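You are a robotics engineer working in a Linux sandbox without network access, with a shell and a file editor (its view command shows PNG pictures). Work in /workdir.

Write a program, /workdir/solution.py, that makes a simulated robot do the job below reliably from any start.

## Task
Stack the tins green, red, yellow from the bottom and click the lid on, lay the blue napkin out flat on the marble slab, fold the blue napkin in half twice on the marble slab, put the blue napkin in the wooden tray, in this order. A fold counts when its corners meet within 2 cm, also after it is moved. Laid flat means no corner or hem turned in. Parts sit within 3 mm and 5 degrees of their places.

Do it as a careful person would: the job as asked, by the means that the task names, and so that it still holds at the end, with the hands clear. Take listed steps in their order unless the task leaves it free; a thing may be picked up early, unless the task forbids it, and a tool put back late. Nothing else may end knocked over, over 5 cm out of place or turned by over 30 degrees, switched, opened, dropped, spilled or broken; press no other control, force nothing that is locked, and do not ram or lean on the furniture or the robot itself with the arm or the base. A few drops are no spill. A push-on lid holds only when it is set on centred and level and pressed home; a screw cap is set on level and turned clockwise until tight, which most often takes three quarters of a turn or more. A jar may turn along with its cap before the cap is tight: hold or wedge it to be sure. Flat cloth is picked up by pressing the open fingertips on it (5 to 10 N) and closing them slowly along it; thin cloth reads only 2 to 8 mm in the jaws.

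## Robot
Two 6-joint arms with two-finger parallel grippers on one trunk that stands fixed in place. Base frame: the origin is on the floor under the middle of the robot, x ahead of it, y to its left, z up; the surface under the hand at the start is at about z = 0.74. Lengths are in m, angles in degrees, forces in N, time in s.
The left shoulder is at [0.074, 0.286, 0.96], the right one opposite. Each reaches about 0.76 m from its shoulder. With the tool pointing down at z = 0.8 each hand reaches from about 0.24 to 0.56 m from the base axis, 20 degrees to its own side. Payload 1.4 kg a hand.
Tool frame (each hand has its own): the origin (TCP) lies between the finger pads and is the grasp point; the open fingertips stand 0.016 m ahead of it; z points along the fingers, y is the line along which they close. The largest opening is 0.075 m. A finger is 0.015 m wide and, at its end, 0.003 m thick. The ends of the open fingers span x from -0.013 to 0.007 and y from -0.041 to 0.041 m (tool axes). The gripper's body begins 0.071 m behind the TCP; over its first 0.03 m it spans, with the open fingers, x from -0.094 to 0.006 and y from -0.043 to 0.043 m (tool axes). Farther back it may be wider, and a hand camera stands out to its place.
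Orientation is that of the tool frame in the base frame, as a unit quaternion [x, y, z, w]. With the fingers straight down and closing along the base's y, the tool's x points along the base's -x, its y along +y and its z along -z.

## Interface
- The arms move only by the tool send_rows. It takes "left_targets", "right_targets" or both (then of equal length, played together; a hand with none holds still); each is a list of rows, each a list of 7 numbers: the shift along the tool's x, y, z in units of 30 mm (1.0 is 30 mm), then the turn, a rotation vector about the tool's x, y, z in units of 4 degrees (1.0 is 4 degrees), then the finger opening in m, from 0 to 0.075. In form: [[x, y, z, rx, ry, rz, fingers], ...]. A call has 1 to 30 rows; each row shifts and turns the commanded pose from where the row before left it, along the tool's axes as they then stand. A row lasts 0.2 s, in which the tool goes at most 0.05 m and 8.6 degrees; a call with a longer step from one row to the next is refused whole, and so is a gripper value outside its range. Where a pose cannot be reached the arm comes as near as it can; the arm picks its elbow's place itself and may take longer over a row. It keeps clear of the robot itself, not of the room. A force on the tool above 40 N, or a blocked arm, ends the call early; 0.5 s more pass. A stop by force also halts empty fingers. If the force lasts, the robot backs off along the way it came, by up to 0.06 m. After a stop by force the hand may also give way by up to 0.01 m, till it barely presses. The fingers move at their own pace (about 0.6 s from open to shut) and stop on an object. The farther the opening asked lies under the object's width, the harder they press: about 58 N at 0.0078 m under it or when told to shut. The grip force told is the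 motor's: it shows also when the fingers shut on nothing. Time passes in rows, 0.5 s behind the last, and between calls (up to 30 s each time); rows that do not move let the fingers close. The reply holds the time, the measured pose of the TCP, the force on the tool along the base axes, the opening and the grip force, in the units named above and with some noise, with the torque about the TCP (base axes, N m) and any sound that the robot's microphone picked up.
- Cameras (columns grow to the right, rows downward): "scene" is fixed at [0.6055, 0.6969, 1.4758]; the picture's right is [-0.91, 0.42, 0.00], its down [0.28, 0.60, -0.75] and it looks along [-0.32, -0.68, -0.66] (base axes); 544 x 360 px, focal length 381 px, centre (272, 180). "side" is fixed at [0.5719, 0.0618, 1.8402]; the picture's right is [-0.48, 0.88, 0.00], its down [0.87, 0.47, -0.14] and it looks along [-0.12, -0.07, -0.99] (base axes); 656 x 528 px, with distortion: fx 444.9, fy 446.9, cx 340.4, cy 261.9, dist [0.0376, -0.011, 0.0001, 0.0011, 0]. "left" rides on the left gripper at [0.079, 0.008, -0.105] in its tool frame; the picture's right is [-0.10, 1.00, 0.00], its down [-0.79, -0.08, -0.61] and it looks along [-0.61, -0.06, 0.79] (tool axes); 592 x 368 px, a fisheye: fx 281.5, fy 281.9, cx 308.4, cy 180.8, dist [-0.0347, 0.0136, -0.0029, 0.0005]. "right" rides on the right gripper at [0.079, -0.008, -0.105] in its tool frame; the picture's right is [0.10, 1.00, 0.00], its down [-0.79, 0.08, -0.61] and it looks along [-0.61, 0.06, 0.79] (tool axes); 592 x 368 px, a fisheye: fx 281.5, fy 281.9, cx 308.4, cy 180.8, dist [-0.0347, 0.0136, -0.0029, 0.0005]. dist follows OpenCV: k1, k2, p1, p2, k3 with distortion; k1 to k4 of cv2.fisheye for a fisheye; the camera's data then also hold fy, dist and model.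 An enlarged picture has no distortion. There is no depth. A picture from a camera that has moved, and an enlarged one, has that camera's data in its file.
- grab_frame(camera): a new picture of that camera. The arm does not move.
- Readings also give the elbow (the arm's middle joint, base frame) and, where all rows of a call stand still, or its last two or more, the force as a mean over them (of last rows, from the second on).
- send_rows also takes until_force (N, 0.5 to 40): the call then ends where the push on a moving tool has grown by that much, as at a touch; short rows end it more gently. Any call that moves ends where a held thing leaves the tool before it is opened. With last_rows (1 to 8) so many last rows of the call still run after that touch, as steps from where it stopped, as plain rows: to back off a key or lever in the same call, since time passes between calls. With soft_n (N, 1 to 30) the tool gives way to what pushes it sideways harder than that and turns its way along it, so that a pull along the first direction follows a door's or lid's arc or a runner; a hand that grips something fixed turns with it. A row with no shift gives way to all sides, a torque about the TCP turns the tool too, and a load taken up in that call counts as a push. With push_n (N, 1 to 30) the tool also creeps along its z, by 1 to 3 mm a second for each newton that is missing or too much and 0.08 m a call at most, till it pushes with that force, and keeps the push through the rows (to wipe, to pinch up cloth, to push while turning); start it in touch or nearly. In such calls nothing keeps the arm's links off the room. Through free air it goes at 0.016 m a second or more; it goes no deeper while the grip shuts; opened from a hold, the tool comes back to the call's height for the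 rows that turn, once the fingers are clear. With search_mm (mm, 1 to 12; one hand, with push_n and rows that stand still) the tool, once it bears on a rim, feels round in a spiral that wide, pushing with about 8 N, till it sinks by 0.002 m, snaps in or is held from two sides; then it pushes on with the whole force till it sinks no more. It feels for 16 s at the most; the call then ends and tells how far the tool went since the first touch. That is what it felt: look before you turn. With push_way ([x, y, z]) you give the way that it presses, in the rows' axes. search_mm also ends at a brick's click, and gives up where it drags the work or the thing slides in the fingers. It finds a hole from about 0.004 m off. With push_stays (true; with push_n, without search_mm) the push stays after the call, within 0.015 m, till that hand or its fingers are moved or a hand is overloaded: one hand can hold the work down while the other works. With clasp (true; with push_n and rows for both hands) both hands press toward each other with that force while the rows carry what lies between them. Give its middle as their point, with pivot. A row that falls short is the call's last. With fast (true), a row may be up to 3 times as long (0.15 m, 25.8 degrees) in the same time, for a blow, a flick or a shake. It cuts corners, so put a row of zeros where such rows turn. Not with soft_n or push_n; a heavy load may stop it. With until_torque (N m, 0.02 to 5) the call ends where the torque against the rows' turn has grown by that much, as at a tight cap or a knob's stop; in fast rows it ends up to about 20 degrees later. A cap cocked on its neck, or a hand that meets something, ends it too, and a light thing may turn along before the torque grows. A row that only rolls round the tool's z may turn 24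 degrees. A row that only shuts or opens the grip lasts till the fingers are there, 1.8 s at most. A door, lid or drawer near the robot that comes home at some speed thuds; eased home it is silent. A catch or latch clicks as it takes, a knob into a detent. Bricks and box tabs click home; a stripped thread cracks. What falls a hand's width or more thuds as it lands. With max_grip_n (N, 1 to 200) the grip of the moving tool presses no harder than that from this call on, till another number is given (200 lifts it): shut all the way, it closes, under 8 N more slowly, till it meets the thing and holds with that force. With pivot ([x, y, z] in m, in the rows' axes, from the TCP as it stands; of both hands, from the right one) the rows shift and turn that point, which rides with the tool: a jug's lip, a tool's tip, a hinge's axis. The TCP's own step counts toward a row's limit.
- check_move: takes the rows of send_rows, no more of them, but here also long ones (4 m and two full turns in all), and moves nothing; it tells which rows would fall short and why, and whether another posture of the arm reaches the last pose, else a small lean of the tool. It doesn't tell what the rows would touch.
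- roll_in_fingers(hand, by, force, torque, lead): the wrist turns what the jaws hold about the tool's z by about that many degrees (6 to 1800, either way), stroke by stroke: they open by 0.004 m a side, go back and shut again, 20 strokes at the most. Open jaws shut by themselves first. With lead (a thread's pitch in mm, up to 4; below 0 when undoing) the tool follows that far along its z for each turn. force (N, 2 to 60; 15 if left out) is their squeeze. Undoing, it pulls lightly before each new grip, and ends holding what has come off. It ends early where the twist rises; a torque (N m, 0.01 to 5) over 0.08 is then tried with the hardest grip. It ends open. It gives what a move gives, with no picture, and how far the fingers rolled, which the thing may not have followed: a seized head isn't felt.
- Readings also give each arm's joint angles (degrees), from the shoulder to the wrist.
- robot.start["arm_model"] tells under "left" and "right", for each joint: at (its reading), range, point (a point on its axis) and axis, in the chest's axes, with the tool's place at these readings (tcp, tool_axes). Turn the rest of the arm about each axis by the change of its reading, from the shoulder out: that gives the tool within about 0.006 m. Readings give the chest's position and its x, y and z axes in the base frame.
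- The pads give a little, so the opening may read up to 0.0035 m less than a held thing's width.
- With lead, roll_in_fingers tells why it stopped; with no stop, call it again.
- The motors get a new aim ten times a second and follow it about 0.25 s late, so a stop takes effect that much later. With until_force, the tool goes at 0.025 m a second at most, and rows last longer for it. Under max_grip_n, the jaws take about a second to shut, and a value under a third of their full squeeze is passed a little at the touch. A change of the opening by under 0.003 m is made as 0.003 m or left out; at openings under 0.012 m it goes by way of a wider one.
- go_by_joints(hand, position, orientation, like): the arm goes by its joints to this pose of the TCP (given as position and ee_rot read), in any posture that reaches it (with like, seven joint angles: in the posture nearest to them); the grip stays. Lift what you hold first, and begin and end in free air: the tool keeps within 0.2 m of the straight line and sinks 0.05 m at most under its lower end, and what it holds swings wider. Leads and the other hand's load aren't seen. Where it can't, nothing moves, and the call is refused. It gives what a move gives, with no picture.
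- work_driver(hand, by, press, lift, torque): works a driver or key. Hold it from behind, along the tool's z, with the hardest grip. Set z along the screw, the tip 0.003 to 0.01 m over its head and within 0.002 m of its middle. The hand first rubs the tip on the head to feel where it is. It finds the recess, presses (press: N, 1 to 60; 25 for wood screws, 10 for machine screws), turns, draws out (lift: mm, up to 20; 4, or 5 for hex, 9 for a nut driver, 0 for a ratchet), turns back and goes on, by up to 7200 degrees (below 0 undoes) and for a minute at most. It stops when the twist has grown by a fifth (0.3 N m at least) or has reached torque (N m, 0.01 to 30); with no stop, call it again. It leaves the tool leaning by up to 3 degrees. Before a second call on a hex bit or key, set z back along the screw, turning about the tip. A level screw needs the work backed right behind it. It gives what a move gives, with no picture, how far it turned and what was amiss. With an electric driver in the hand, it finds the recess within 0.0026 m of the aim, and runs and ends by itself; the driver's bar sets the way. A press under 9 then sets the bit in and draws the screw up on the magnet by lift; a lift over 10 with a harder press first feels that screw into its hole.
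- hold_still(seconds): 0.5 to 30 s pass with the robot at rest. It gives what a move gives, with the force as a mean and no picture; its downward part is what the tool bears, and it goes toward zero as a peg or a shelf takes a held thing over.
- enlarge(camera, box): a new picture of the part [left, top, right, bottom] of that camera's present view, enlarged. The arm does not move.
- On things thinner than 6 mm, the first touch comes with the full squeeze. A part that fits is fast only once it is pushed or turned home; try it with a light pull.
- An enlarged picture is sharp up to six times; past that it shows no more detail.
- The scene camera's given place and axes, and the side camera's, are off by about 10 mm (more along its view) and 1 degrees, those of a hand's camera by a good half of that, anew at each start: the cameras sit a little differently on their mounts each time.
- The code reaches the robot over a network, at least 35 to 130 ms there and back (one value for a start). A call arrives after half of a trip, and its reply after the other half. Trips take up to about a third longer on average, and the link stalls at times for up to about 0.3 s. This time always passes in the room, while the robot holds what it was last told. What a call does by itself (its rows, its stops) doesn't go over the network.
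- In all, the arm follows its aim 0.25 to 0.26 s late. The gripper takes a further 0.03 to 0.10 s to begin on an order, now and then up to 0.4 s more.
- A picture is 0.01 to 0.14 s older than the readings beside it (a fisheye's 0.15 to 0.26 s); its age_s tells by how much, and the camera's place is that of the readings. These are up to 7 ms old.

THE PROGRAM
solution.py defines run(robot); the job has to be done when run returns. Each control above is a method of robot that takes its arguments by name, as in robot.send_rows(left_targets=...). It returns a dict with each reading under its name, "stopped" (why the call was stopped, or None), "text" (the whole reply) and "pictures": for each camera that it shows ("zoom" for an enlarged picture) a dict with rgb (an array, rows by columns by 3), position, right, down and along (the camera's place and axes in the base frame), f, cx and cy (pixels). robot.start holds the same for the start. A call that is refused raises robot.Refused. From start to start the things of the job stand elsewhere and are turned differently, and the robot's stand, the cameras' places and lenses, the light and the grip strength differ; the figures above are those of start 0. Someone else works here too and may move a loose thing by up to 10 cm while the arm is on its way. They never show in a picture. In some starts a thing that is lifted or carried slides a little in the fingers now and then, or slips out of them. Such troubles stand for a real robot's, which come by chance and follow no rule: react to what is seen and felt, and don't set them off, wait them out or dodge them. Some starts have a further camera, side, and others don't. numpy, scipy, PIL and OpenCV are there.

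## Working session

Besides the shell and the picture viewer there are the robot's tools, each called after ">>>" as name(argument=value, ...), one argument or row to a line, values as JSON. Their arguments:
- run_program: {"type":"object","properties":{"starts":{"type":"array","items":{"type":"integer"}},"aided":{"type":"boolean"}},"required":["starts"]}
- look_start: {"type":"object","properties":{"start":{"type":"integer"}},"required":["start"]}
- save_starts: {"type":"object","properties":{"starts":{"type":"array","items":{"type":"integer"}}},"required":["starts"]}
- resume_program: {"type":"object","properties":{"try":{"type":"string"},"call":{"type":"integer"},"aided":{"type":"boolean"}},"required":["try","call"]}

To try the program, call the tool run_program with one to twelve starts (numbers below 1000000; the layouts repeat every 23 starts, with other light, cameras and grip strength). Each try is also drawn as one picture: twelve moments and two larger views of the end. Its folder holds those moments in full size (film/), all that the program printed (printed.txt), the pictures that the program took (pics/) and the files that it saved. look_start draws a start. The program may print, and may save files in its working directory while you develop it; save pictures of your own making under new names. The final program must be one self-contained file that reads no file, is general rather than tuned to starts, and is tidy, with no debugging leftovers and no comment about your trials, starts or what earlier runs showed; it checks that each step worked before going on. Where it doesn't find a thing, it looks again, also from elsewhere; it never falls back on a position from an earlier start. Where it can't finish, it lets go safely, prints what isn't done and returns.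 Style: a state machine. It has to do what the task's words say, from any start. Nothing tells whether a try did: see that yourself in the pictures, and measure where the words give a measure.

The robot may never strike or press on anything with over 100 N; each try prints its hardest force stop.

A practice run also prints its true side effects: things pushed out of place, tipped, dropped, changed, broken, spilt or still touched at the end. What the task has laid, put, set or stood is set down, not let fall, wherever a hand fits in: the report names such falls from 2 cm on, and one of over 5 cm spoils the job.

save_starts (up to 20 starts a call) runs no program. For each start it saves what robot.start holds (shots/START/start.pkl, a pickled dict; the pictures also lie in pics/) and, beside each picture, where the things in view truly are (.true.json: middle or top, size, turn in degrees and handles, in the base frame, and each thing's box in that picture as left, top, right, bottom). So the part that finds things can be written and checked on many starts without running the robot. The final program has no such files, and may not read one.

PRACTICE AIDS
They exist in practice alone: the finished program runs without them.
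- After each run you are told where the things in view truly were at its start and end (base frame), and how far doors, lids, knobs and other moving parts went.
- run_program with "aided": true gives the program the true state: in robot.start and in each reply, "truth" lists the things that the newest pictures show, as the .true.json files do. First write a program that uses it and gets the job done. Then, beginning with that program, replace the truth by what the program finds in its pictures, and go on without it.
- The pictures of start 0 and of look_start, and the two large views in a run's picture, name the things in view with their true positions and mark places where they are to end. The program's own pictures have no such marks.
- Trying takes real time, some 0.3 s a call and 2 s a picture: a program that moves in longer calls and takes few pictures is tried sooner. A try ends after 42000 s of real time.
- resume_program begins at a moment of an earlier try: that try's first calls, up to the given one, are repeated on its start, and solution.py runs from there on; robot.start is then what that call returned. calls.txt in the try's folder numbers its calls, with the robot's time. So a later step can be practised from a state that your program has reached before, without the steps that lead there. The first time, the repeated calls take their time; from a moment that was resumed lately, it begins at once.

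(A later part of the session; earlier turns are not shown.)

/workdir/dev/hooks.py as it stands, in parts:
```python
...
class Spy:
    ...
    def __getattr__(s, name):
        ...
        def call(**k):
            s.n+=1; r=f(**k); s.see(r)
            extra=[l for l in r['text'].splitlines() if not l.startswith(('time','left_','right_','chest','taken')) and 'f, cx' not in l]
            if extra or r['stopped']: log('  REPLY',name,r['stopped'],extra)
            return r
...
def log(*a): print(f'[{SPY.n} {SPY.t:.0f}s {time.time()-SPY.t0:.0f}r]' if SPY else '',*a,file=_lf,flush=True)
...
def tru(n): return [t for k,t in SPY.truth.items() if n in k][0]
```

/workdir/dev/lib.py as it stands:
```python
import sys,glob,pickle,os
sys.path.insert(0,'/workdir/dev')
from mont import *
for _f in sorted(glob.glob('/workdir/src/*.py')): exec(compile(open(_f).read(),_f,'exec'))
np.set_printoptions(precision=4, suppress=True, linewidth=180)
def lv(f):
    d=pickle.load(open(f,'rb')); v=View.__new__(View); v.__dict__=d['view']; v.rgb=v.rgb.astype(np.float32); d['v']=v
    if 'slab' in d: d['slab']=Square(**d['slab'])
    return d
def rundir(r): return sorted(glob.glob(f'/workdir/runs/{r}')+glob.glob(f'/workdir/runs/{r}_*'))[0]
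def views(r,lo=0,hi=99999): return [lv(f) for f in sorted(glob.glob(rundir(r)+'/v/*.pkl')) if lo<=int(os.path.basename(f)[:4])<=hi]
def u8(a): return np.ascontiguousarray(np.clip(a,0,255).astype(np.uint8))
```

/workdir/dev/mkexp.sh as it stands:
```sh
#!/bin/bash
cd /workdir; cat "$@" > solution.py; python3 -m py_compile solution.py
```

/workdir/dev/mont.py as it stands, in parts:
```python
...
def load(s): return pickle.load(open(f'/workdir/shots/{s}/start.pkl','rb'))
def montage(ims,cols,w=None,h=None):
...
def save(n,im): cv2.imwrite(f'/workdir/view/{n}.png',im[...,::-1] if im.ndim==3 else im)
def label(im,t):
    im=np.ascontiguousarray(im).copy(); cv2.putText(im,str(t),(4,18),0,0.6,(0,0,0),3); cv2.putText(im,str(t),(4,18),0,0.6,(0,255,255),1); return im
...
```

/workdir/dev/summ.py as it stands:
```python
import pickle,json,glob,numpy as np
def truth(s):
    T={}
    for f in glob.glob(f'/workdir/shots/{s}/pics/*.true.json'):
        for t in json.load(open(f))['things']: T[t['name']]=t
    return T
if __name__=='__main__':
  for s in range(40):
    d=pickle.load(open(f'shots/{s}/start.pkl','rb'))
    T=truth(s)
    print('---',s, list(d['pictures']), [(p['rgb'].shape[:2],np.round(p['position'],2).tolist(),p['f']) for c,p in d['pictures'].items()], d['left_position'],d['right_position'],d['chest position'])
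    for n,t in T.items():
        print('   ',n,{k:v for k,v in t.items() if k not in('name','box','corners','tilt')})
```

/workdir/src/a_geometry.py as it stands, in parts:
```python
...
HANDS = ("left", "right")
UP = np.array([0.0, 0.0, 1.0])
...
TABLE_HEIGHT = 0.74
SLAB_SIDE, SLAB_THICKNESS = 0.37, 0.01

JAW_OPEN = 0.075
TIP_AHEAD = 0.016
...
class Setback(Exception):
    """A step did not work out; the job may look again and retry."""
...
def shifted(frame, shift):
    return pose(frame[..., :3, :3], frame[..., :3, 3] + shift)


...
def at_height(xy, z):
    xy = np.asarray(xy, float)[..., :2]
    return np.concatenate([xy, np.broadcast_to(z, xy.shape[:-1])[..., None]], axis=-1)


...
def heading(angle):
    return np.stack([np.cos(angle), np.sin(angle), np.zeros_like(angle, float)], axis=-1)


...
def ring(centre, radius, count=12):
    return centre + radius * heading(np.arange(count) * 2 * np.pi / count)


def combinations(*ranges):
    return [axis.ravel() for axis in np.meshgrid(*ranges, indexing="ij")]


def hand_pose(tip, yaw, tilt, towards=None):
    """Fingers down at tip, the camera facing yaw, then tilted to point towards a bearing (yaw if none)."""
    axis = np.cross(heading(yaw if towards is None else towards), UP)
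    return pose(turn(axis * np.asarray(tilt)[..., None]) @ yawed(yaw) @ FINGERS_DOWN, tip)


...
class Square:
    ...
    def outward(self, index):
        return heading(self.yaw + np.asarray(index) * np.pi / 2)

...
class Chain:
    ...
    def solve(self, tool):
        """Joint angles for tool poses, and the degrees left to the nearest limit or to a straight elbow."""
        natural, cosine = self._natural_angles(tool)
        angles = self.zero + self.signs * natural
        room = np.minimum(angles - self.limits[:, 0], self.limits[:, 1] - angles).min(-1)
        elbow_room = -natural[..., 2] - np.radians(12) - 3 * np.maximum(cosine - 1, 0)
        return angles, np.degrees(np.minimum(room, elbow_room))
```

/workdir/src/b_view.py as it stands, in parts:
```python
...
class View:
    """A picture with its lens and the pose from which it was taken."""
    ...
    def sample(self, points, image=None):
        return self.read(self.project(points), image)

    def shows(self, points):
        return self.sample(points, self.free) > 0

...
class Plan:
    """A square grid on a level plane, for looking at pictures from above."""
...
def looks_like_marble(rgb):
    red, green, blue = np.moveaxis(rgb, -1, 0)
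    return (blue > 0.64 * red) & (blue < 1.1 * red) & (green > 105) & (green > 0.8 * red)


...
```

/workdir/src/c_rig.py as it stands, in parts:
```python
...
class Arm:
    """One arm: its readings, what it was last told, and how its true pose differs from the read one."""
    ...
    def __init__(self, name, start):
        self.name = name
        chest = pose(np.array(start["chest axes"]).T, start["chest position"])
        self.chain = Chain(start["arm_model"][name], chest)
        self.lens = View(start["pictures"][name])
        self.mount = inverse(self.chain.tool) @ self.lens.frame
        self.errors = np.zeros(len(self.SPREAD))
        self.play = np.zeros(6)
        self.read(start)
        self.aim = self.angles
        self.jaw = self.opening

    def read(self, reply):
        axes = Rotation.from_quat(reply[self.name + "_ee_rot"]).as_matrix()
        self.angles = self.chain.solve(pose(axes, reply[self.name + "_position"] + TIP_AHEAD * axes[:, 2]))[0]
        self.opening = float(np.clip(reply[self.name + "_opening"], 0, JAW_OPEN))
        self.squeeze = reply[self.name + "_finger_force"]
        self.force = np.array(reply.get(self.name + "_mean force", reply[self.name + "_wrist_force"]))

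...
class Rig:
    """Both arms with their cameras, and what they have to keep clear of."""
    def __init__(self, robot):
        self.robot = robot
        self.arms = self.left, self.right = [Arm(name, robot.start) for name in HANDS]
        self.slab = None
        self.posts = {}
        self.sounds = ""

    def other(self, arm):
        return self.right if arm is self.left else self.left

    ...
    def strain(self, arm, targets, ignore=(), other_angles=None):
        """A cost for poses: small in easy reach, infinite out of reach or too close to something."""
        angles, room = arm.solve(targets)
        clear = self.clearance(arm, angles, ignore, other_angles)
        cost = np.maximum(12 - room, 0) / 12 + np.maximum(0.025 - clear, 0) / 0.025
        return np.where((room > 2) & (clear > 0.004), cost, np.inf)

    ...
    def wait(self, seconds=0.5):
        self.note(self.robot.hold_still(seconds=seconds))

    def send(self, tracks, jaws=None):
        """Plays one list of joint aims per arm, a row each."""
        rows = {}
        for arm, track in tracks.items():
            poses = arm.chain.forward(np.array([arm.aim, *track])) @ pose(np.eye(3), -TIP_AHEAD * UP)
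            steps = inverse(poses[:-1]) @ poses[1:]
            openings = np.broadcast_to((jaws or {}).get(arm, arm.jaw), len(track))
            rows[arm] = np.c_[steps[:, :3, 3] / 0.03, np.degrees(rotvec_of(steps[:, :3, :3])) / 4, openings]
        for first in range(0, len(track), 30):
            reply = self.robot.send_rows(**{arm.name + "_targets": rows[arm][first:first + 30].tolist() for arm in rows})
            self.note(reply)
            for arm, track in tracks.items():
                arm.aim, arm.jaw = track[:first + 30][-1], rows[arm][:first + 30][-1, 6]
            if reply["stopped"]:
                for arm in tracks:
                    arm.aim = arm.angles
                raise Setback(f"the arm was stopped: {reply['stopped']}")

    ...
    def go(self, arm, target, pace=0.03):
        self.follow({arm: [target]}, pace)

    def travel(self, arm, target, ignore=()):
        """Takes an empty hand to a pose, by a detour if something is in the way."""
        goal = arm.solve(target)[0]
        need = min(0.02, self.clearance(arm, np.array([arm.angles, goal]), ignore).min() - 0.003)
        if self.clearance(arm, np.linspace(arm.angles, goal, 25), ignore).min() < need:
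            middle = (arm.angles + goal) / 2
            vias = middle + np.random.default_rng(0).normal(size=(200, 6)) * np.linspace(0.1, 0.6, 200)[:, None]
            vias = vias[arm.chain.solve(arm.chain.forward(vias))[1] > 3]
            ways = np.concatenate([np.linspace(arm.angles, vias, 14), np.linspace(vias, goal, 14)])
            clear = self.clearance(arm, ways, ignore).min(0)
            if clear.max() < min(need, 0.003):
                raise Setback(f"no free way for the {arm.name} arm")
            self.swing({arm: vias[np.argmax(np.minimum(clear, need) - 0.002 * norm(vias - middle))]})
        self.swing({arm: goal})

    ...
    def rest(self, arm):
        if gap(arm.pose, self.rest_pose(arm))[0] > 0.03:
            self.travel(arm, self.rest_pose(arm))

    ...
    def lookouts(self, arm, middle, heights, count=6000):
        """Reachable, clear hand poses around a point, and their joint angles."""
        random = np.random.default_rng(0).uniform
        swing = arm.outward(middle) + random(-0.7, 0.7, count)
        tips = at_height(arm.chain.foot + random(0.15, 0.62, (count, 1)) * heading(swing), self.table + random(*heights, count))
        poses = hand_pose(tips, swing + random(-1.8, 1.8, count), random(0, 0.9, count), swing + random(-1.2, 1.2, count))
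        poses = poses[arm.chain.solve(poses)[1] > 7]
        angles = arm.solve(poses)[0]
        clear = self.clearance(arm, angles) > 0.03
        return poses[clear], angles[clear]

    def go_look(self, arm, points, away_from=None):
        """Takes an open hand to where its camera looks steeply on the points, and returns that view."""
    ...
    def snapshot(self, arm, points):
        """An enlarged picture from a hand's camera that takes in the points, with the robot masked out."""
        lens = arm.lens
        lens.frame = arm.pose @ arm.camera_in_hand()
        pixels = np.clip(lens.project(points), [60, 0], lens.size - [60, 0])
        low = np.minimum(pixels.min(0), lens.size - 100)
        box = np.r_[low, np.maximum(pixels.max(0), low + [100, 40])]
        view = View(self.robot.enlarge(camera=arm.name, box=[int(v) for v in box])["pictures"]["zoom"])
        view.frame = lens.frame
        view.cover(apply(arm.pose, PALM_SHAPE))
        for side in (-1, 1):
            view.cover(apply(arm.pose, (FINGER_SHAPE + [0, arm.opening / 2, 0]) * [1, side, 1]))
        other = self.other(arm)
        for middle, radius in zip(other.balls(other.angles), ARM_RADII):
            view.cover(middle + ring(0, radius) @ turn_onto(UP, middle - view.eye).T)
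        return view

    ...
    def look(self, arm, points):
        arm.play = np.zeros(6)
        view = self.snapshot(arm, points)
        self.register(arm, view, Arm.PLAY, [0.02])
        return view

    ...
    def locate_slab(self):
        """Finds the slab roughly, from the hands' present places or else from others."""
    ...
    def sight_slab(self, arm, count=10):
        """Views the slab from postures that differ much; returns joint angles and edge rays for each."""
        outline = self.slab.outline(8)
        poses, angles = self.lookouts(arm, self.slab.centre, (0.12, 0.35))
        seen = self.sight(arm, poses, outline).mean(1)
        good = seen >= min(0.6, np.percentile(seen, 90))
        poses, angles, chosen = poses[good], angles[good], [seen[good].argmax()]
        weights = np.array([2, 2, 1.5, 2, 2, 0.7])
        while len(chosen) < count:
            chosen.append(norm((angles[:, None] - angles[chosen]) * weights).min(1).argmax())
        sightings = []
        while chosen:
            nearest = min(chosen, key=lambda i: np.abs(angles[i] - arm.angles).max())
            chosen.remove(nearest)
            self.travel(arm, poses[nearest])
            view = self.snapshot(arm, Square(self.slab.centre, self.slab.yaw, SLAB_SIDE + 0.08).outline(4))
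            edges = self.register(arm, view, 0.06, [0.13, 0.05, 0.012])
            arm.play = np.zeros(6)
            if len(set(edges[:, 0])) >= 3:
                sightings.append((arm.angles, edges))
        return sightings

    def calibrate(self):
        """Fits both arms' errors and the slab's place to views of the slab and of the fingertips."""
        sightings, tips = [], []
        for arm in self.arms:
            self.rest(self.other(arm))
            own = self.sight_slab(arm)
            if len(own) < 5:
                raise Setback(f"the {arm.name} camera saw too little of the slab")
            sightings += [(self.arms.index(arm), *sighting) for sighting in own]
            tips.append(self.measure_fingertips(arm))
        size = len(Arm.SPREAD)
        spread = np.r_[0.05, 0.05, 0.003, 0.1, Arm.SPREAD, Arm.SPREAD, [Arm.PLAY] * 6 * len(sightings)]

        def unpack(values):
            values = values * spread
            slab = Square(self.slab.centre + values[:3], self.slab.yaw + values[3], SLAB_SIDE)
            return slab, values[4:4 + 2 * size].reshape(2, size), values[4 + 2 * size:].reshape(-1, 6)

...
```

View /workdir/view/v.png

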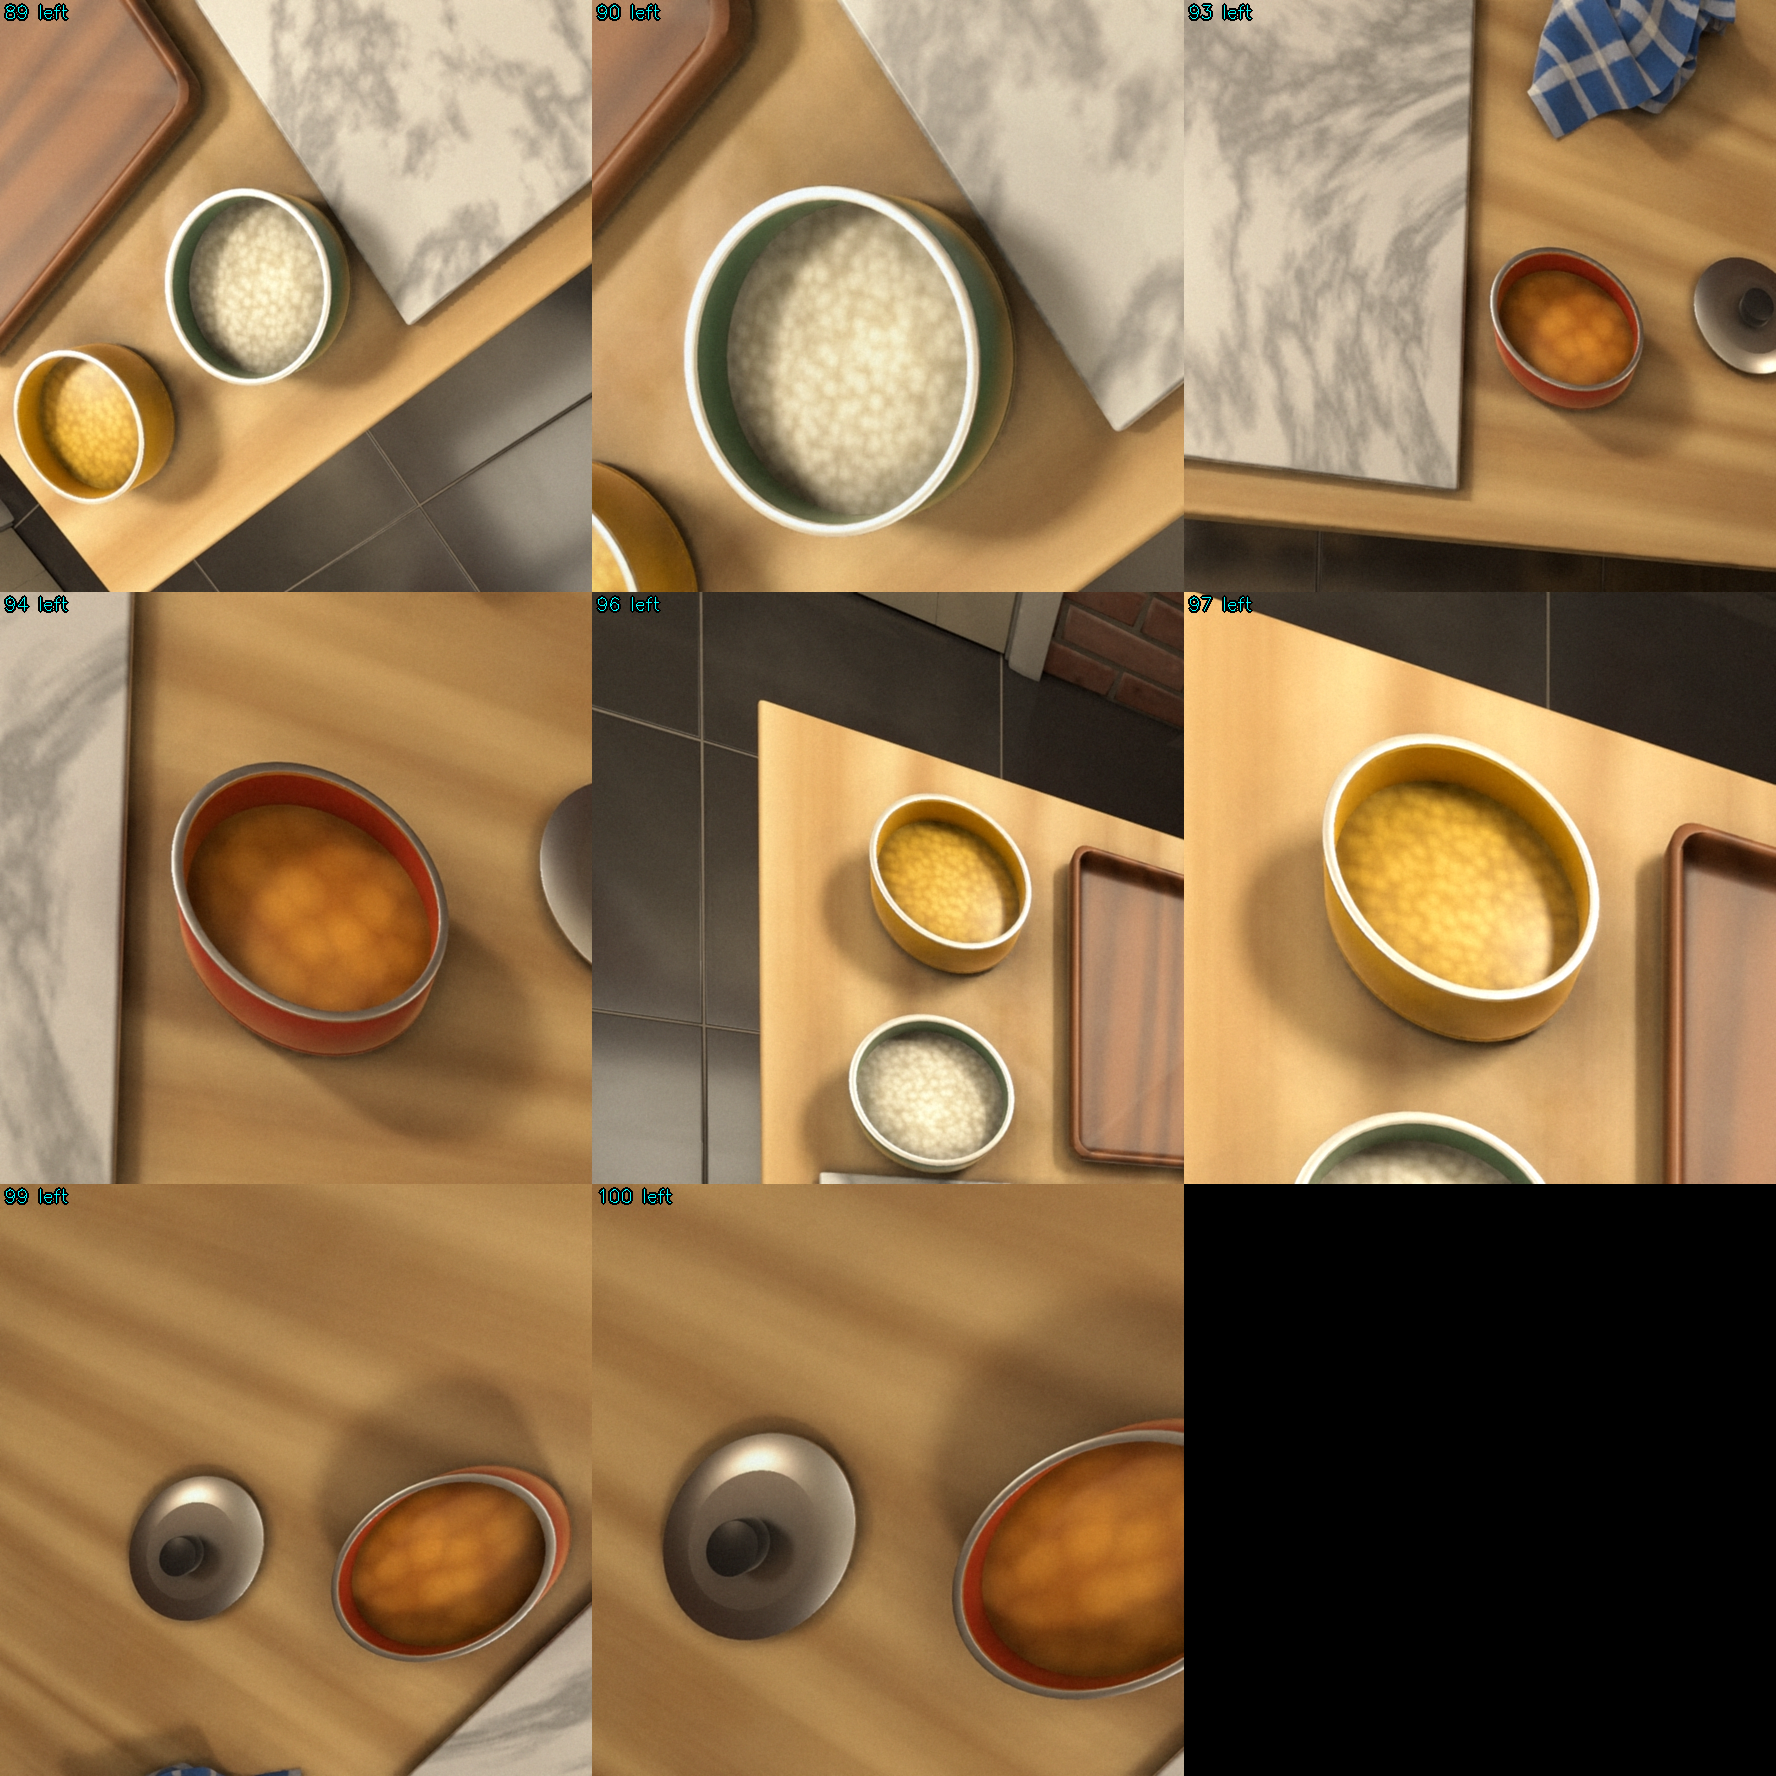

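```bash
cd /workdir && cat > /tmp/t.py <<'EOF'
import sys; sys.path.insert(0,'/workdir/dev')
from lib import *
from summ import truth
out=[]
for s in range(40):
    st=load(s); T=truth(s); c=np.array(T['marble slab']['top'])
    row=[]
    for cam in HANDS:
        v=View(st['pictures'][cam]); p=Plan(c,0.13,0.005).points; rgb=v.sample(p); ok=v.shows(p)&looks_like_marble(rgb)
        if ok.sum()>200: m=np.median(rgb[ok],0); out.append([m[1],m[1]/m[0],m[2]/m[0]])
out=np.array(out); print(len(out)); print(np.percentile(out,[0,5,25,50,75,95,100],axis=0))
print(truth(7))
EOF
python3 /tmp/t.py
```

```text
80
[[168.2139   0.8832   0.722 ]
 [184.4087   0.8961   0.7684]
 [208.8789   0.935    0.8068]
 [227.8545   0.9522   0.8423]
 [246.2649   0.9837   0.8962]
 [253.9742   1.002    0.9797]
 [254.9062   1.0333   0.9991]]
{'green tiffin tin': {'name': 'green tiffin tin', 'centre': [0.336, 0.523, 0.763], 'size': [0.088, 0.088, 0.046], 'yaw': 39.0, 'tilt': 0, 'foot_top_z': [0.74, 0.786], 'box': [392, 70, 472, 152]}, 'red tiffin tin': {'name': 'red tiffin tin', 'centre': [0.386, 0.044, 0.763], 'size': [0.088, 0.088, 0.046], 'yaw': -122.0, 'tilt': 0, 'foot_top_z': [0.74, 0.786], 'box': [89, 135, 143, 195]}, 'yellow tiffin tin': {'name': 'yellow tiffin tin', 'centre': [0.346, 0.654, 0.763], 'size': [0.088, 0.088, 0.046], 'yaw': -77.0, 'tilt': 0, 'foot_top_z': [0.74, 0.786], 'box': [474, 82, 542, 157]}, 'tiffin lid': {'name': 'tiffin lid', 'centre': [0.442, -0.085, 0.754], 'size': [0.089, 0.089, 0.028], 'yaw': 172.0, 'tilt': 0, 'foot_top_z': [0.74, 0.768], 'box': [74, 169, 107, 204]}, 'blue napkin': {'name': 'blue napkin', 'centre': [0.638, 0.003, 0.763], 'corners': [[0.553, 0.008, 0.767], [0.712, -0.054, 0.741], [0.73, 0.023, 0.746], [0.545, 0.073, 0.751]], 'top_z': 0.806, 'own_corners':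 [[0.634, 0.024, 0.741], [0.712, -0.054, 0.741], [0.673, 0.046, 0.741], [0.528, 0.056, 0.742]], 'lies_open': 0.17, 'box': [130, 216, 184, 287]}, 'marble slab': {'name': 'marble slab', 'top': [0.46, 0.29, 0.75], 'size': [0.37, 0.37], 'yaw': -90.0}, 'lunch tray': {'name': 'lunch tray', 'top': [0.53, 0.602, 0.745], 'size': [0.205, 0.205], 'yaw': -90.0}, 'wooden tray': {'name': 'wooden tray', 'centre': [0.53, 0.602, 0.751], 'size': [0.215, 0.215, 0.022], 'yaw': -90.0, 'tilt': 0, 'foot_top_z': [0.74, 0.762], 'box': [385, 152, 517, 258]}}
```

```bash
cd /workdir && cat > /tmp/t.py <<'EOF'
import sys; sys.path.insert(0,'/workdir/dev')
from lib import *
ims=[]
for n,name,z in ((90,'green tiffin tin',0.0445),(94,'red tiffin tin',0.0445),(97,'yellow tiffin tin',.0445),(100,'tiffin lid',0.004),(100,'tiffin lid',0.028),(93,'tiffin lid',0.004)):
    d=lv(f'runs/010_start7/v/{n:04d}.pkl'); v=d['v']; c=at_height(d['truth'][name]['centre'],0.742+z)
    p=Plan(c,0.06,0.0002); im=u8(v.sample(p.points))
    for r in (0.044,0.011): cv2.circle(im,(300,300),int(r/0.0002),(0,0,255),1)
    ims.append(label(im,(v.eye-c).round(2)))
save('v',montage(ims,3))
EOF
python3 /tmp/t.py
```

```text
(no output)
```

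View /workdir/view/v.png

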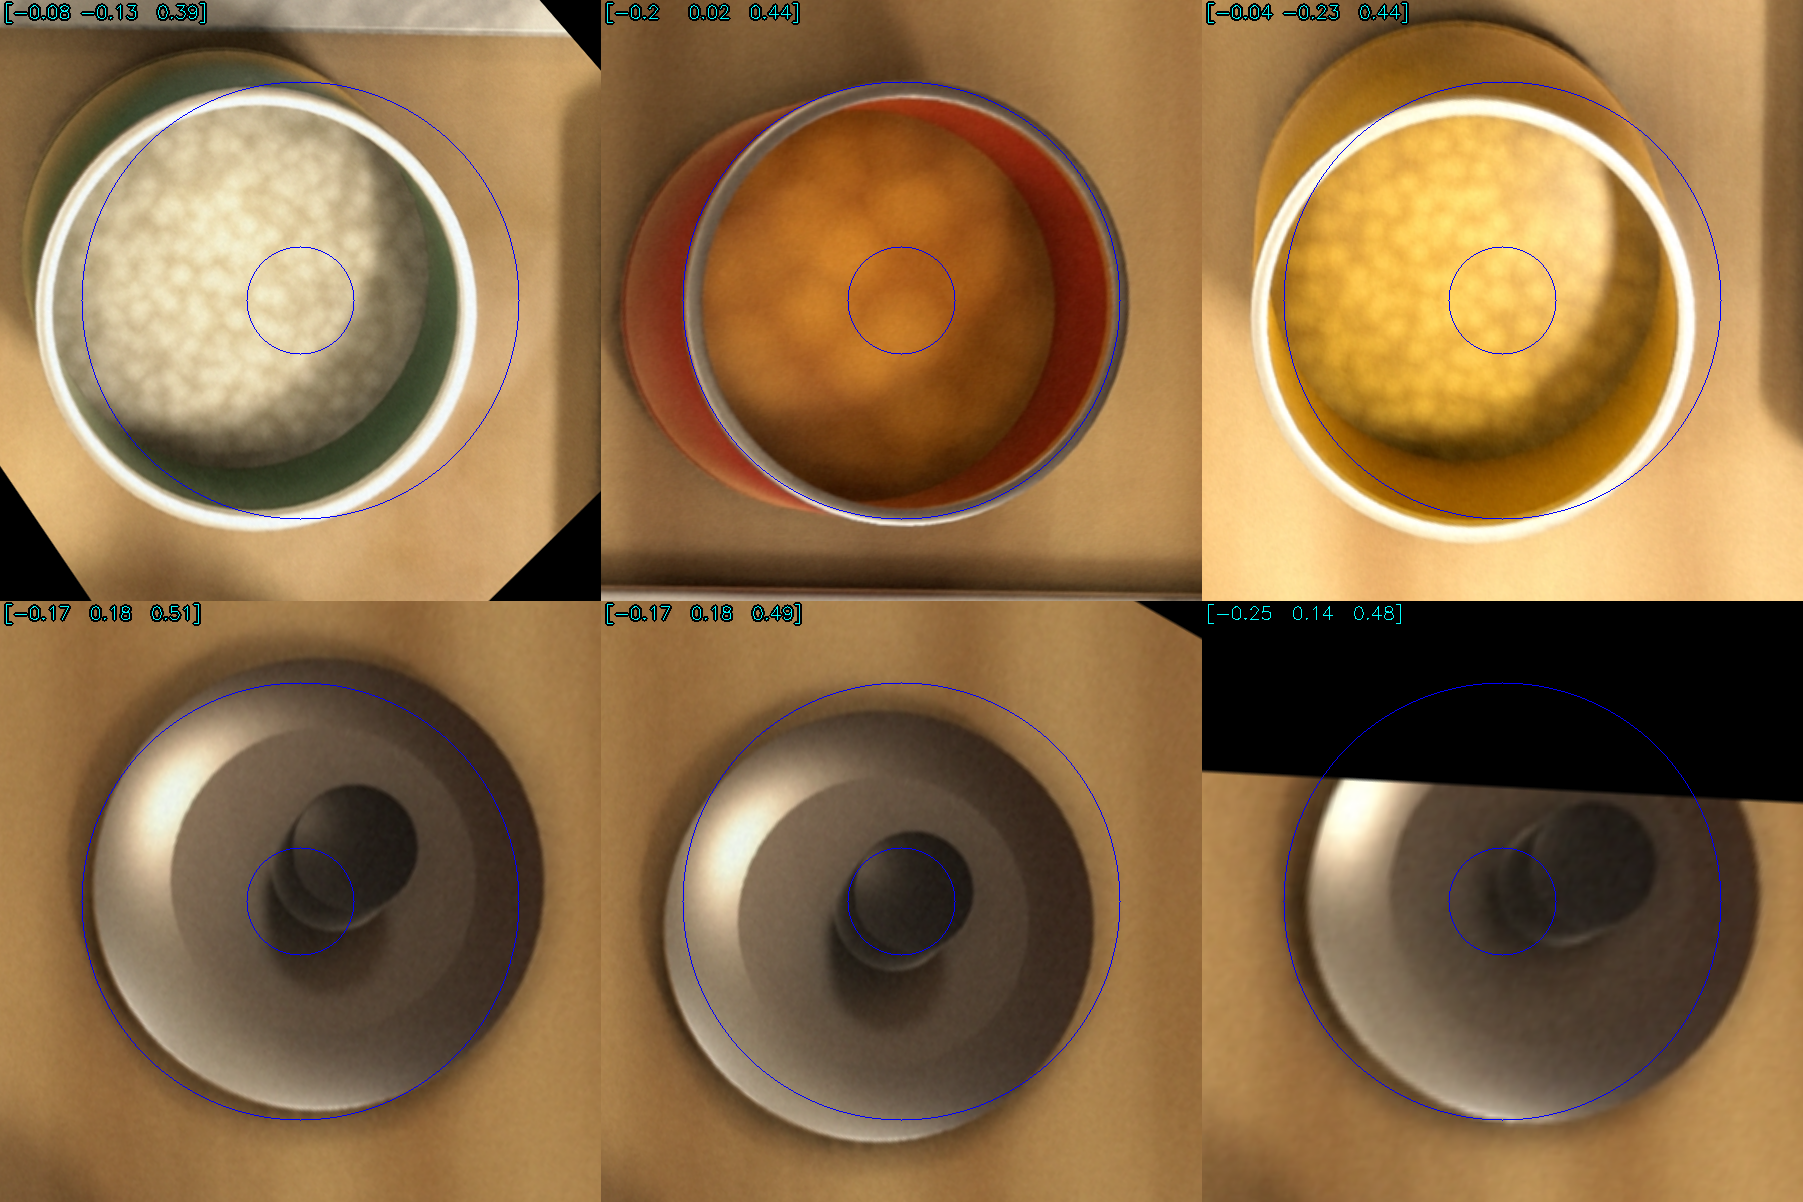

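```bash
cd /workdir && cat > dev/ed.py <<'EOF'
def ed(f,*pairs):
    f='/workdir/'+f; s=open(f).read()
    for a,b in zip(pairs[::2],pairs[1::2]):
        assert s.count(a)==1,(s.count(a),a)
        s=s.replace(a,b)
    open(f,'w').write(s)
EOF
python3 - <<'EOF'
import sys; sys.path.insert(0,'/workdir/dev')
from ed import ed
ed('src/c_rig.py',
'''        self.sounds = ""

''','''        self.sounds = ""
        self.random = np.random.default_rng(0)

''',
'''            if reply["stopped"]:
                for arm in tracks:
                    arm.aim = arm.angles
                raise Setback(f"the arm was stopped: {reply['stopped']}")''',
'''            if reply["stopped"] or "out of reach" in reply["text"]:
                for arm in tracks:
                    arm.aim = arm.angles
                raise Setback(f"the arm was stopped: {reply['stopped'] or 'out of reach'}")''',
'np.random.default_rng(0).normal(size=(200, 6))','self.random.normal(size=(200, 6))',
'random = np.random.default_rng(0).uniform','random = self.random.uniform',
'poses = poses[arm.chain.solve(poses)[1] > 7]','poses = poses[(arm.chain.solve(poses)[1] > 7) & (tips[:, 0] > 0.2)]',
'''        self.play = np.zeros(6)
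        self.read(start)''','''        self.play = np.zeros(6)
        self.balance = np.ones(3, np.float32)
        self.read(start)''',
'''        view.frame = lens.frame
''','''        view.frame = lens.frame
        view.rgb *= arm.balance
''',
'''        sightings = []
        while chosen:''','''        sightings, marble = [], []
        while chosen:''',
'''                sightings.append((arm.angles, edges))
        return sightings
''','''                sightings.append((arm.angles, edges))
                rgb = view.sample(Plan(self.slab.centre, 0.12, 0.01).points)
                marble.append(rgb[looks_like_marble(rgb) & (rgb.max(-1) < 245)])
        if len(sightings) < 5:
            raise Setback(f"the {arm.name} camera saw too little of the slab")
        marble = np.concatenate(marble)
        arm.balance *= MARBLE_TINT / np.median(marble / marble[:, 1:2], axis=0)
        return sightings
''',
'''            own = self.sight_slab(arm)
            if len(own) < 5:
                raise Setback(f"the {arm.name} camera saw too little of the slab")
            sightings += [(self.arms.index(arm), *sighting) for sighting in own]
''','''            sightings += [(self.arms.index(arm), *sighting) for sighting in self.sight_slab(arm)]
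''')
ed('src/a_geometry.py','SLAB_SIDE, SLAB_THICKNESS = 0.37, 0.01\n','SLAB_SIDE, SLAB_THICKNESS = 0.37, 0.01\nMARBLE_TINT = np.array([1.06, 1.0, 0.87])\n')
ed('dev/hooks.py',"and 'f, cx' not in l]","and 'f, cx' not in l and 'joints allow' not in l]")
EOF
cat > exp/cal4.py <<'EOF'
def run(robot):
    global SPY
    SPY=robot=Spy(robot); rig=Rig(robot)
    try:
        rig.locate_slab(); log(rig.slab,tru('marble'))
        snap=Rig.snapshot
        def twice(self,arm,pts):
            a=snap(self,arm,pts); q=arm.angles; self.wait(); b=snap(self,arm,pts)
            sh=cv2.phaseCorrelate(a.rgb.mean(2),b.rgb.mean(2))[0]
            log('shift deg',np.degrees(np.array(sh)/a.focal).round(2),(a.centre-b.centre).round(1),np.degrees(arm.angles-q).round(2)); return b
        Rig.snapshot=twice
        t=time.process_time(); rig.calibrate(); log(rig.slab,time.process_time()-t)
        for arm in rig.arms: log(arm.name,(arm.errors/Arm.SPREAD).round(1),arm.balance)
        Rig.snapshot=lambda self,arm,pts:(self.wait(),snap(self,arm,pts))[1]
        for n in ('green','red','yellow','lid'): rig.posts[n]=(at_height(tru(n)['centre'],0.786),0.045)
        for arm,ns in zip(rig.arms,(('green','yellow'),('red','lid'))):
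            rig.rest(rig.other(arm)); side=np.sign(arm.chain.foot[1])
            rig.go_look(arm,ring(rig.slab.centre+[-0.1,0.29*side,0],0.19))
            rig.go_look(arm,ring(rig.slab.centre+[0.1,0.29*side,0],0.19))
            for n in ns:
                p=at_height(tru(n)['centre'],0.82); y,t=combinations(np.radians(np.arange(-90,91,15)),np.radians(np.arange(0,40,5)))
                P=hand_pose(p+(n!='lid')*.043*heading(arm.outward(p)+y+np.pi/2),arm.outward(p)+y,t); c=rig.strain(arm,P)+abs(y)*.2+t*.3
                P=P[c.argmin()]; arm.jaw=0.04; rig.travel(arm,shifted(P,0.05*UP)); rig.go(arm,P); rig.look(arm,ring(p-0.04*UP,0.1)); rig.go(arm,shifted(P,0.05*UP))
    except Exception: log(traceback.format_exc())
    log(time.strftime('%H:%M:%S'))
EOF
dev/mkexp.sh src/[abc]_*.py dev/hooks.py exp/cal4.py
```

```text
(no output)
```

>>> run_program(
  starts=[0,2,4,7,10,13,17,20],
  aided=true,
)

```text
start 0: the program ran to its end; ended at 139 s after 128 calls; force stops 0; side effects: none; picture: runs/012_start0/film.png
truly, at the start (base frame, m): green tiffin tin middle [0.337, 0.206, 0.763], turned 160.0 degrees; red tiffin tin middle [0.405, -0.297, 0.763], turned -81.0 degrees; yellow tiffin tin middle [0.341, 0.346, 0.763], turned -42.0 degrees; tiffin lid middle [0.407, -0.416, 0.754], turned 176.0 degrees; blue napkin middle [0.556, -0.423, 0.765], its own corners [[0.573, -0.392, 0.741], [0.646, -0.455, 0.744], [0.631, -0.39, 0.747], [0.474, -0.369, 0.741]], 16% lying open; marble slab top [0.46, -0.06, 0.75], turned -90.0 degrees; lunch tray top [0.535, 0.251, 0.745], turned -89.0 degrees; wooden tray middle [0.535, 0.251, 0.751], turned -89.0 degrees
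truly, at the end (base frame, m): green tiffin tin middle [0.337, 0.206, 0.763], turned 160.0 degrees; red tiffin tin middle [0.405, -0.297, 0.763], turned -81.0 degrees; yellow tiffin tin middle [0.341, 0.346, 0.763], turned -42.0 degrees; tiffin lid middle [0.407, -0.416, 0.754], turned 176.0 degrees; blue napkin middle [0.556, -0.423, 0.765], its own corners [[0.573, -0.392, 0.741], [0.646, -0.455, 0.744], [0.631, -0.39, 0.747], [0.474, -0.369, 0.741]], 16% lying open; marble slab top [0.46, -0.06, 0.75], turned -90.0 degrees; lunch tray top [0.535, 0.251, 0.745], turned -89.0 degrees

start 2: the program ran to its end; ended at 139 s after 128 calls; force stops 0; side effects: none; picture: runs/012_start2/film.png
truly, at the start (base frame, m): green tiffin tin middle [0.255, 0.22, 0.763], turned -70.0 degrees; red tiffin tin middle [0.269, -0.24, 0.763], turned -93.0 degrees; yellow tiffin tin middle [0.295, 0.35, 0.763], turned 24.0 degrees; tiffin lid middle [0.378, -0.393, 0.754], turned 108.0 degrees; blue napkin middle [0.535, -0.304, 0.763], its own corners [[0.539, -0.291, 0.741], [0.62, -0.354, 0.741], [0.563, -0.262, 0.741], [0.437, -0.247, 0.742]], 16% lying open; marble slab top [0.41, -0.01, 0.75], turned -90.0 degrees; lunch tray top [0.484, 0.3, 0.745], turned -90.0 degrees; wooden tray middle [0.484, 0.3, 0.751], turned -90.0 degrees
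truly, at the end (base frame, m): green tiffin tin middle [0.255, 0.22, 0.763], turned -70.0 degrees; red tiffin tin middle [0.269, -0.24, 0.763], turned -93.0 degrees; yellow tiffin tin middle [0.295, 0.35, 0.763], turned 24.0 degrees; tiffin lid middle [0.378, -0.393, 0.754], turned 108.0 degrees; blue napkin middle [0.535, -0.304, 0.763], its own corners [[0.539, -0.291, 0.741], [0.62, -0.354, 0.741], [0.563, -0.262, 0.741], [0.437, -0.247, 0.742]], 16% lying open; marble slab top [0.41, -0.01, 0.75], turned -90.0 degrees; lunch tray top [0.484, 0.3, 0.745], turned -90.0 degrees; wooden tray middle [0.484, 0.3, 0.751], turned -90.0 degrees

start 4: the program ran to its end; ended at 90 s after 88 calls; force stops 0; side effects: none; picture: runs/012_start4/film.png
truly, at the start (base frame, m): green tiffin tin middle [0.297, 0.412, 0.763], turned 11.0 degrees; red tiffin tin middle [0.221, -0.09, 0.763], turned -88.0 degrees; yellow tiffin tin middle [0.266, 0.525, 0.763], turned 1.0 degrees; tiffin lid middle [0.248, -0.215, 0.754], turned 120.0 degrees; blue napkin middle [0.47, -0.148, 0.764], its own corners [[0.456, -0.116, 0.741], [0.556, -0.129, 0.741], [0.475, -0.092, 0.743], [0.381, -0.144, 0.748]], 15% lying open; marble slab top [0.36, 0.14, 0.75], turned -90.0 degrees; lunch tray top [0.509, 0.459, 0.745], turned -96.0 degrees; wooden tray middle [0.509, 0.459, 0.751], turned -96.0 degrees
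truly, at the end (base frame, m): green tiffin tin middle [0.297, 0.412, 0.763], turned 11.0 degrees; red tiffin tin middle [0.221, -0.09, 0.763], turned -88.0 degrees; yellow tiffin tin middle [0.266, 0.525, 0.763], turned 1.0 degrees; tiffin lid middle [0.248, -0.215, 0.754], turned 120.0 degrees; blue napkin middle [0.47, -0.148, 0.764], its own corners [[0.456, -0.116, 0.741], [0.556, -0.129, 0.741], [0.475, -0.092, 0.743], [0.381, -0.144, 0.748]], 15% lying open; marble slab top [0.36, 0.14, 0.75], turned -90.0 degrees; lunch tray top [0.509, 0.459, 0.745], turned -96.0 degrees; wooden tray middle [0.509, 0.459, 0.751], turned -96.0 degrees

start 7: the program ran to its end; ended at 141 s after 128 calls; force stops 0; side effects: none; picture: runs/012_start7/film.png
truly, at the start (base frame, m): green tiffin tin middle [0.336, 0.523, 0.763], turned 39.0 degrees; red tiffin tin middle [0.386, 0.044, 0.763], turned -122.0 degrees; yellow tiffin tin middle [0.346, 0.654, 0.763], turned -77.0 degrees; tiffin lid middle [0.442, -0.085, 0.754], turned 172.0 degrees; blue napkin middle [0.638, 0.003, 0.763], its own corners [[0.634, 0.024, 0.741], [0.712, -0.054, 0.741], [0.673, 0.046, 0.741], [0.528, 0.056, 0.742]], 17% lying open; marble slab top [0.46, 0.29, 0.75], turned -90.0 degrees; lunch tray top [0.53, 0.602, 0.745], turned -90.0 degrees; wooden tray middle [0.53, 0.602, 0.751], turned -90.0 degrees
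truly, at the end (base frame, m): green tiffin tin middle [0.336, 0.523, 0.763], turned 39.0 degrees; red tiffin tin middle [0.386, 0.044, 0.763], turned -122.0 degrees; yellow tiffin tin middle [0.346, 0.654, 0.763], turned -77.0 degrees; tiffin lid middle [0.442, -0.085, 0.754], turned 172.0 degrees; blue napkin middle [0.638, 0.003, 0.763], its own corners [[0.634, 0.024, 0.741], [0.712, -0.054, 0.741], [0.673, 0.046, 0.741], [0.528, 0.056, 0.742]], 17% lying open; marble slab top [0.46, 0.29, 0.75], turned -90.0 degrees; lunch tray top [0.53, 0.602, 0.745], turned -90.0 degrees; wooden tray middle [0.53, 0.602, 0.751], turned -90.0 degrees

start 10: the program ran to its end; ended at 147 s after 128 calls; force stops 0; side effects: none; picture: runs/012_start10/film.png
truly, at the start (base frame, m): green tiffin tin middle [0.289, 0.556, 0.763], turned -116.0 degrees; red tiffin tin middle [0.35, 0.052, 0.763], turned 179.0 degrees; yellow tiffin tin middle [0.296, 0.68, 0.763], turned 89.0 degrees; tiffin lid middle [0.334, -0.09, 0.754], turned 110.0 degrees; blue napkin middle [0.542, 0.022, 0.764], its own corners [[0.541, 0.05, 0.741], [0.631, -0.001, 0.741], [0.584, 0.057, 0.775], [0.444, 0.034, 0.74]], 18% lying open; marble slab top [0.41, 0.29, 0.75], turned -90.0 degrees; lunch tray top [0.497, 0.612, 0.745], turned -94.0 degrees; wooden tray middle [0.497, 0.612, 0.751], turned -94.0 degrees
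truly, at the end (base frame, m): green tiffin tin middle [0.289, 0.556, 0.763], turned -116.0 degrees; red tiffin tin middle [0.35, 0.052, 0.763], turned 179.0 degrees; yellow tiffin tin middle [0.296, 0.68, 0.763], turned 89.0 degrees; tiffin lid middle [0.334, -0.09, 0.754], turned 110.0 degrees; blue napkin middle [0.542, 0.022, 0.764], its own corners [[0.541, 0.05, 0.741], [0.631, -0.001, 0.741], [0.584, 0.057, 0.775], [0.444, 0.034, 0.74]], 18% lying open; marble slab top [0.41, 0.29, 0.75], turned -90.0 degrees; lunch tray top [0.497, 0.612, 0.745], turned -94.0 degrees; wooden tray middle [0.497, 0.612, 0.751], turned -94.0 degrees

start 13: the program ran to its end; ended at 20 s after 18 calls; force stops 0; side effects: none; picture: runs/012_start13/film.png
truly, at the start (base frame, m): green tiffin tin middle [0.344, 0.324, 0.763], turned 1.0 degrees; red tiffin tin middle [0.42, -0.194, 0.763], turned -97.0 degrees; yellow tiffin tin middle [0.334, 0.442, 0.763], turned 91.0 degrees; tiffin lid middle [0.413, -0.317, 0.754], turned -72.0 degrees; blue napkin middle [0.613, -0.252, 0.764], its own corners [[0.629, -0.228, 0.741], [0.708, -0.301, 0.741], [0.673, -0.215, 0.741], [0.505, -0.163, 0.741]], 18% lying open; marble slab top [0.46, 0.04, 0.75], turned -90.0 degrees; lunch tray top [0.536, 0.367, 0.745], turned -86.0 degrees; wooden tray middle [0.536, 0.367, 0.751], turned -86.0 degrees
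truly, at the end (base frame, m): green tiffin tin middle [0.344, 0.324, 0.763], turned 1.0 degrees; red tiffin tin middle [0.42, -0.194, 0.763], turned -97.0 degrees; yellow tiffin tin middle [0.334, 0.442, 0.763], turned 91.0 degrees; tiffin lid middle [0.413, -0.317, 0.754], turned -72.0 degrees; blue napkin middle [0.613, -0.252, 0.764], its own corners [[0.629, -0.228, 0.741], [0.708, -0.301, 0.741], [0.673, -0.215, 0.741], [0.505, -0.163, 0.741]], 18% lying open; marble slab top [0.46, 0.04, 0.75], turned -90.0 degrees; lunch tray top [0.536, 0.367, 0.745], turned -86.0 degrees; wooden tray middle [0.536, 0.367, 0.751], turned -86.0 degrees

start 17: the program ran to its end; ended at 149 s after 129 calls; force stops 0; side effects: none; picture: runs/012_start17/film.png
truly, at the start (base frame, m): green tiffin tin middle [0.399, 0.152, 0.763], turned -108.0 degrees; red tiffin tin middle [0.382, -0.341, 0.763], turned -87.0 degrees; yellow tiffin tin middle [0.355, 0.289, 0.763], turned -124.0 degrees; tiffin lid middle [0.452, -0.467, 0.754], turned 94.0 degrees; blue napkin middle [0.628, -0.393, 0.762], its own corners [[0.625, -0.359, 0.741], [0.715, -0.406, 0.741], [0.668, -0.347, 0.76], [0.572, -0.343, 0.741]], 15% lying open; marble slab top [0.51, -0.11, 0.75], turned -90.0 degrees; lunch tray top [0.606, 0.217, 0.745], turned -86.0 degrees; wooden tray middle [0.606, 0.217, 0.751], turned -86.0 degrees
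truly, at the end (base frame, m): green tiffin tin middle [0.399, 0.152, 0.763], turned -108.0 degrees; red tiffin tin middle [0.382, -0.341, 0.763], turned -87.0 degrees; yellow tiffin tin middle [0.355, 0.289, 0.763], turned -124.0 degrees; tiffin lid middle [0.452, -0.467, 0.754], turned 94.0 degrees; blue napkin middle [0.628, -0.393, 0.762], its own corners [[0.625, -0.359, 0.741], [0.715, -0.406, 0.741], [0.668, -0.347, 0.76], [0.572, -0.343, 0.741]], 15% lying open; marble slab top [0.51, -0.11, 0.75], turned -90.0 degrees; lunch tray top [0.606, 0.217, 0.745], turned -86.0 degrees

start 20: the program ran to its end; ended at 69 s after 66 calls; force stops 0; side effects: none; picture: runs/012_start20/film.png
truly, at the start (base frame, m): green tiffin tin middle [0.391, 0.264, 0.763], turned -160.0 degrees; red tiffin tin middle [0.431, -0.243, 0.763], turned 177.0 degrees; yellow tiffin tin middle [0.388, 0.417, 0.763], turned 16.0 degrees; tiffin lid middle [0.453, -0.358, 0.754], turned 98.0 degrees; blue napkin middle [0.627, -0.312, 0.761], its own corners [[0.616, -0.297, 0.741], [0.724, -0.296, 0.741], [0.639, -0.253, 0.741], [0.496, -0.283, 0.744]], 19% lying open; marble slab top [0.51, -0.01, 0.75], turned -90.0 degrees; lunch tray top [0.577, 0.303, 0.745], turned -88.0 degrees; wooden tray middle [0.577, 0.303, 0.751], turned -88.0 degrees
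truly, at the end (base frame, m): green tiffin tin middle [0.391, 0.264, 0.763], turned -160.0 degrees; red tiffin tin middle [0.431, -0.243, 0.763], turned 177.0 degrees; yellow tiffin tin middle [0.388, 0.417, 0.763], turned 16.0 degrees; tiffin lid middle [0.453, -0.358, 0.754], turned 98.0 degrees; blue napkin middle [0.627, -0.312, 0.761], its own corners [[0.616, -0.297, 0.741], [0.724, -0.296, 0.741], [0.639, -0.253, 0.741], [0.496, -0.283, 0.744]], 19% lying open; marble slab top [0.51, -0.01, 0.75], turned -90.0 degrees; lunch tray top [0.577, 0.303, 0.745], turned -88.0 degrees; wooden tray middle [0.577, 0.303, 0.751], turned -88.0 degrees
```

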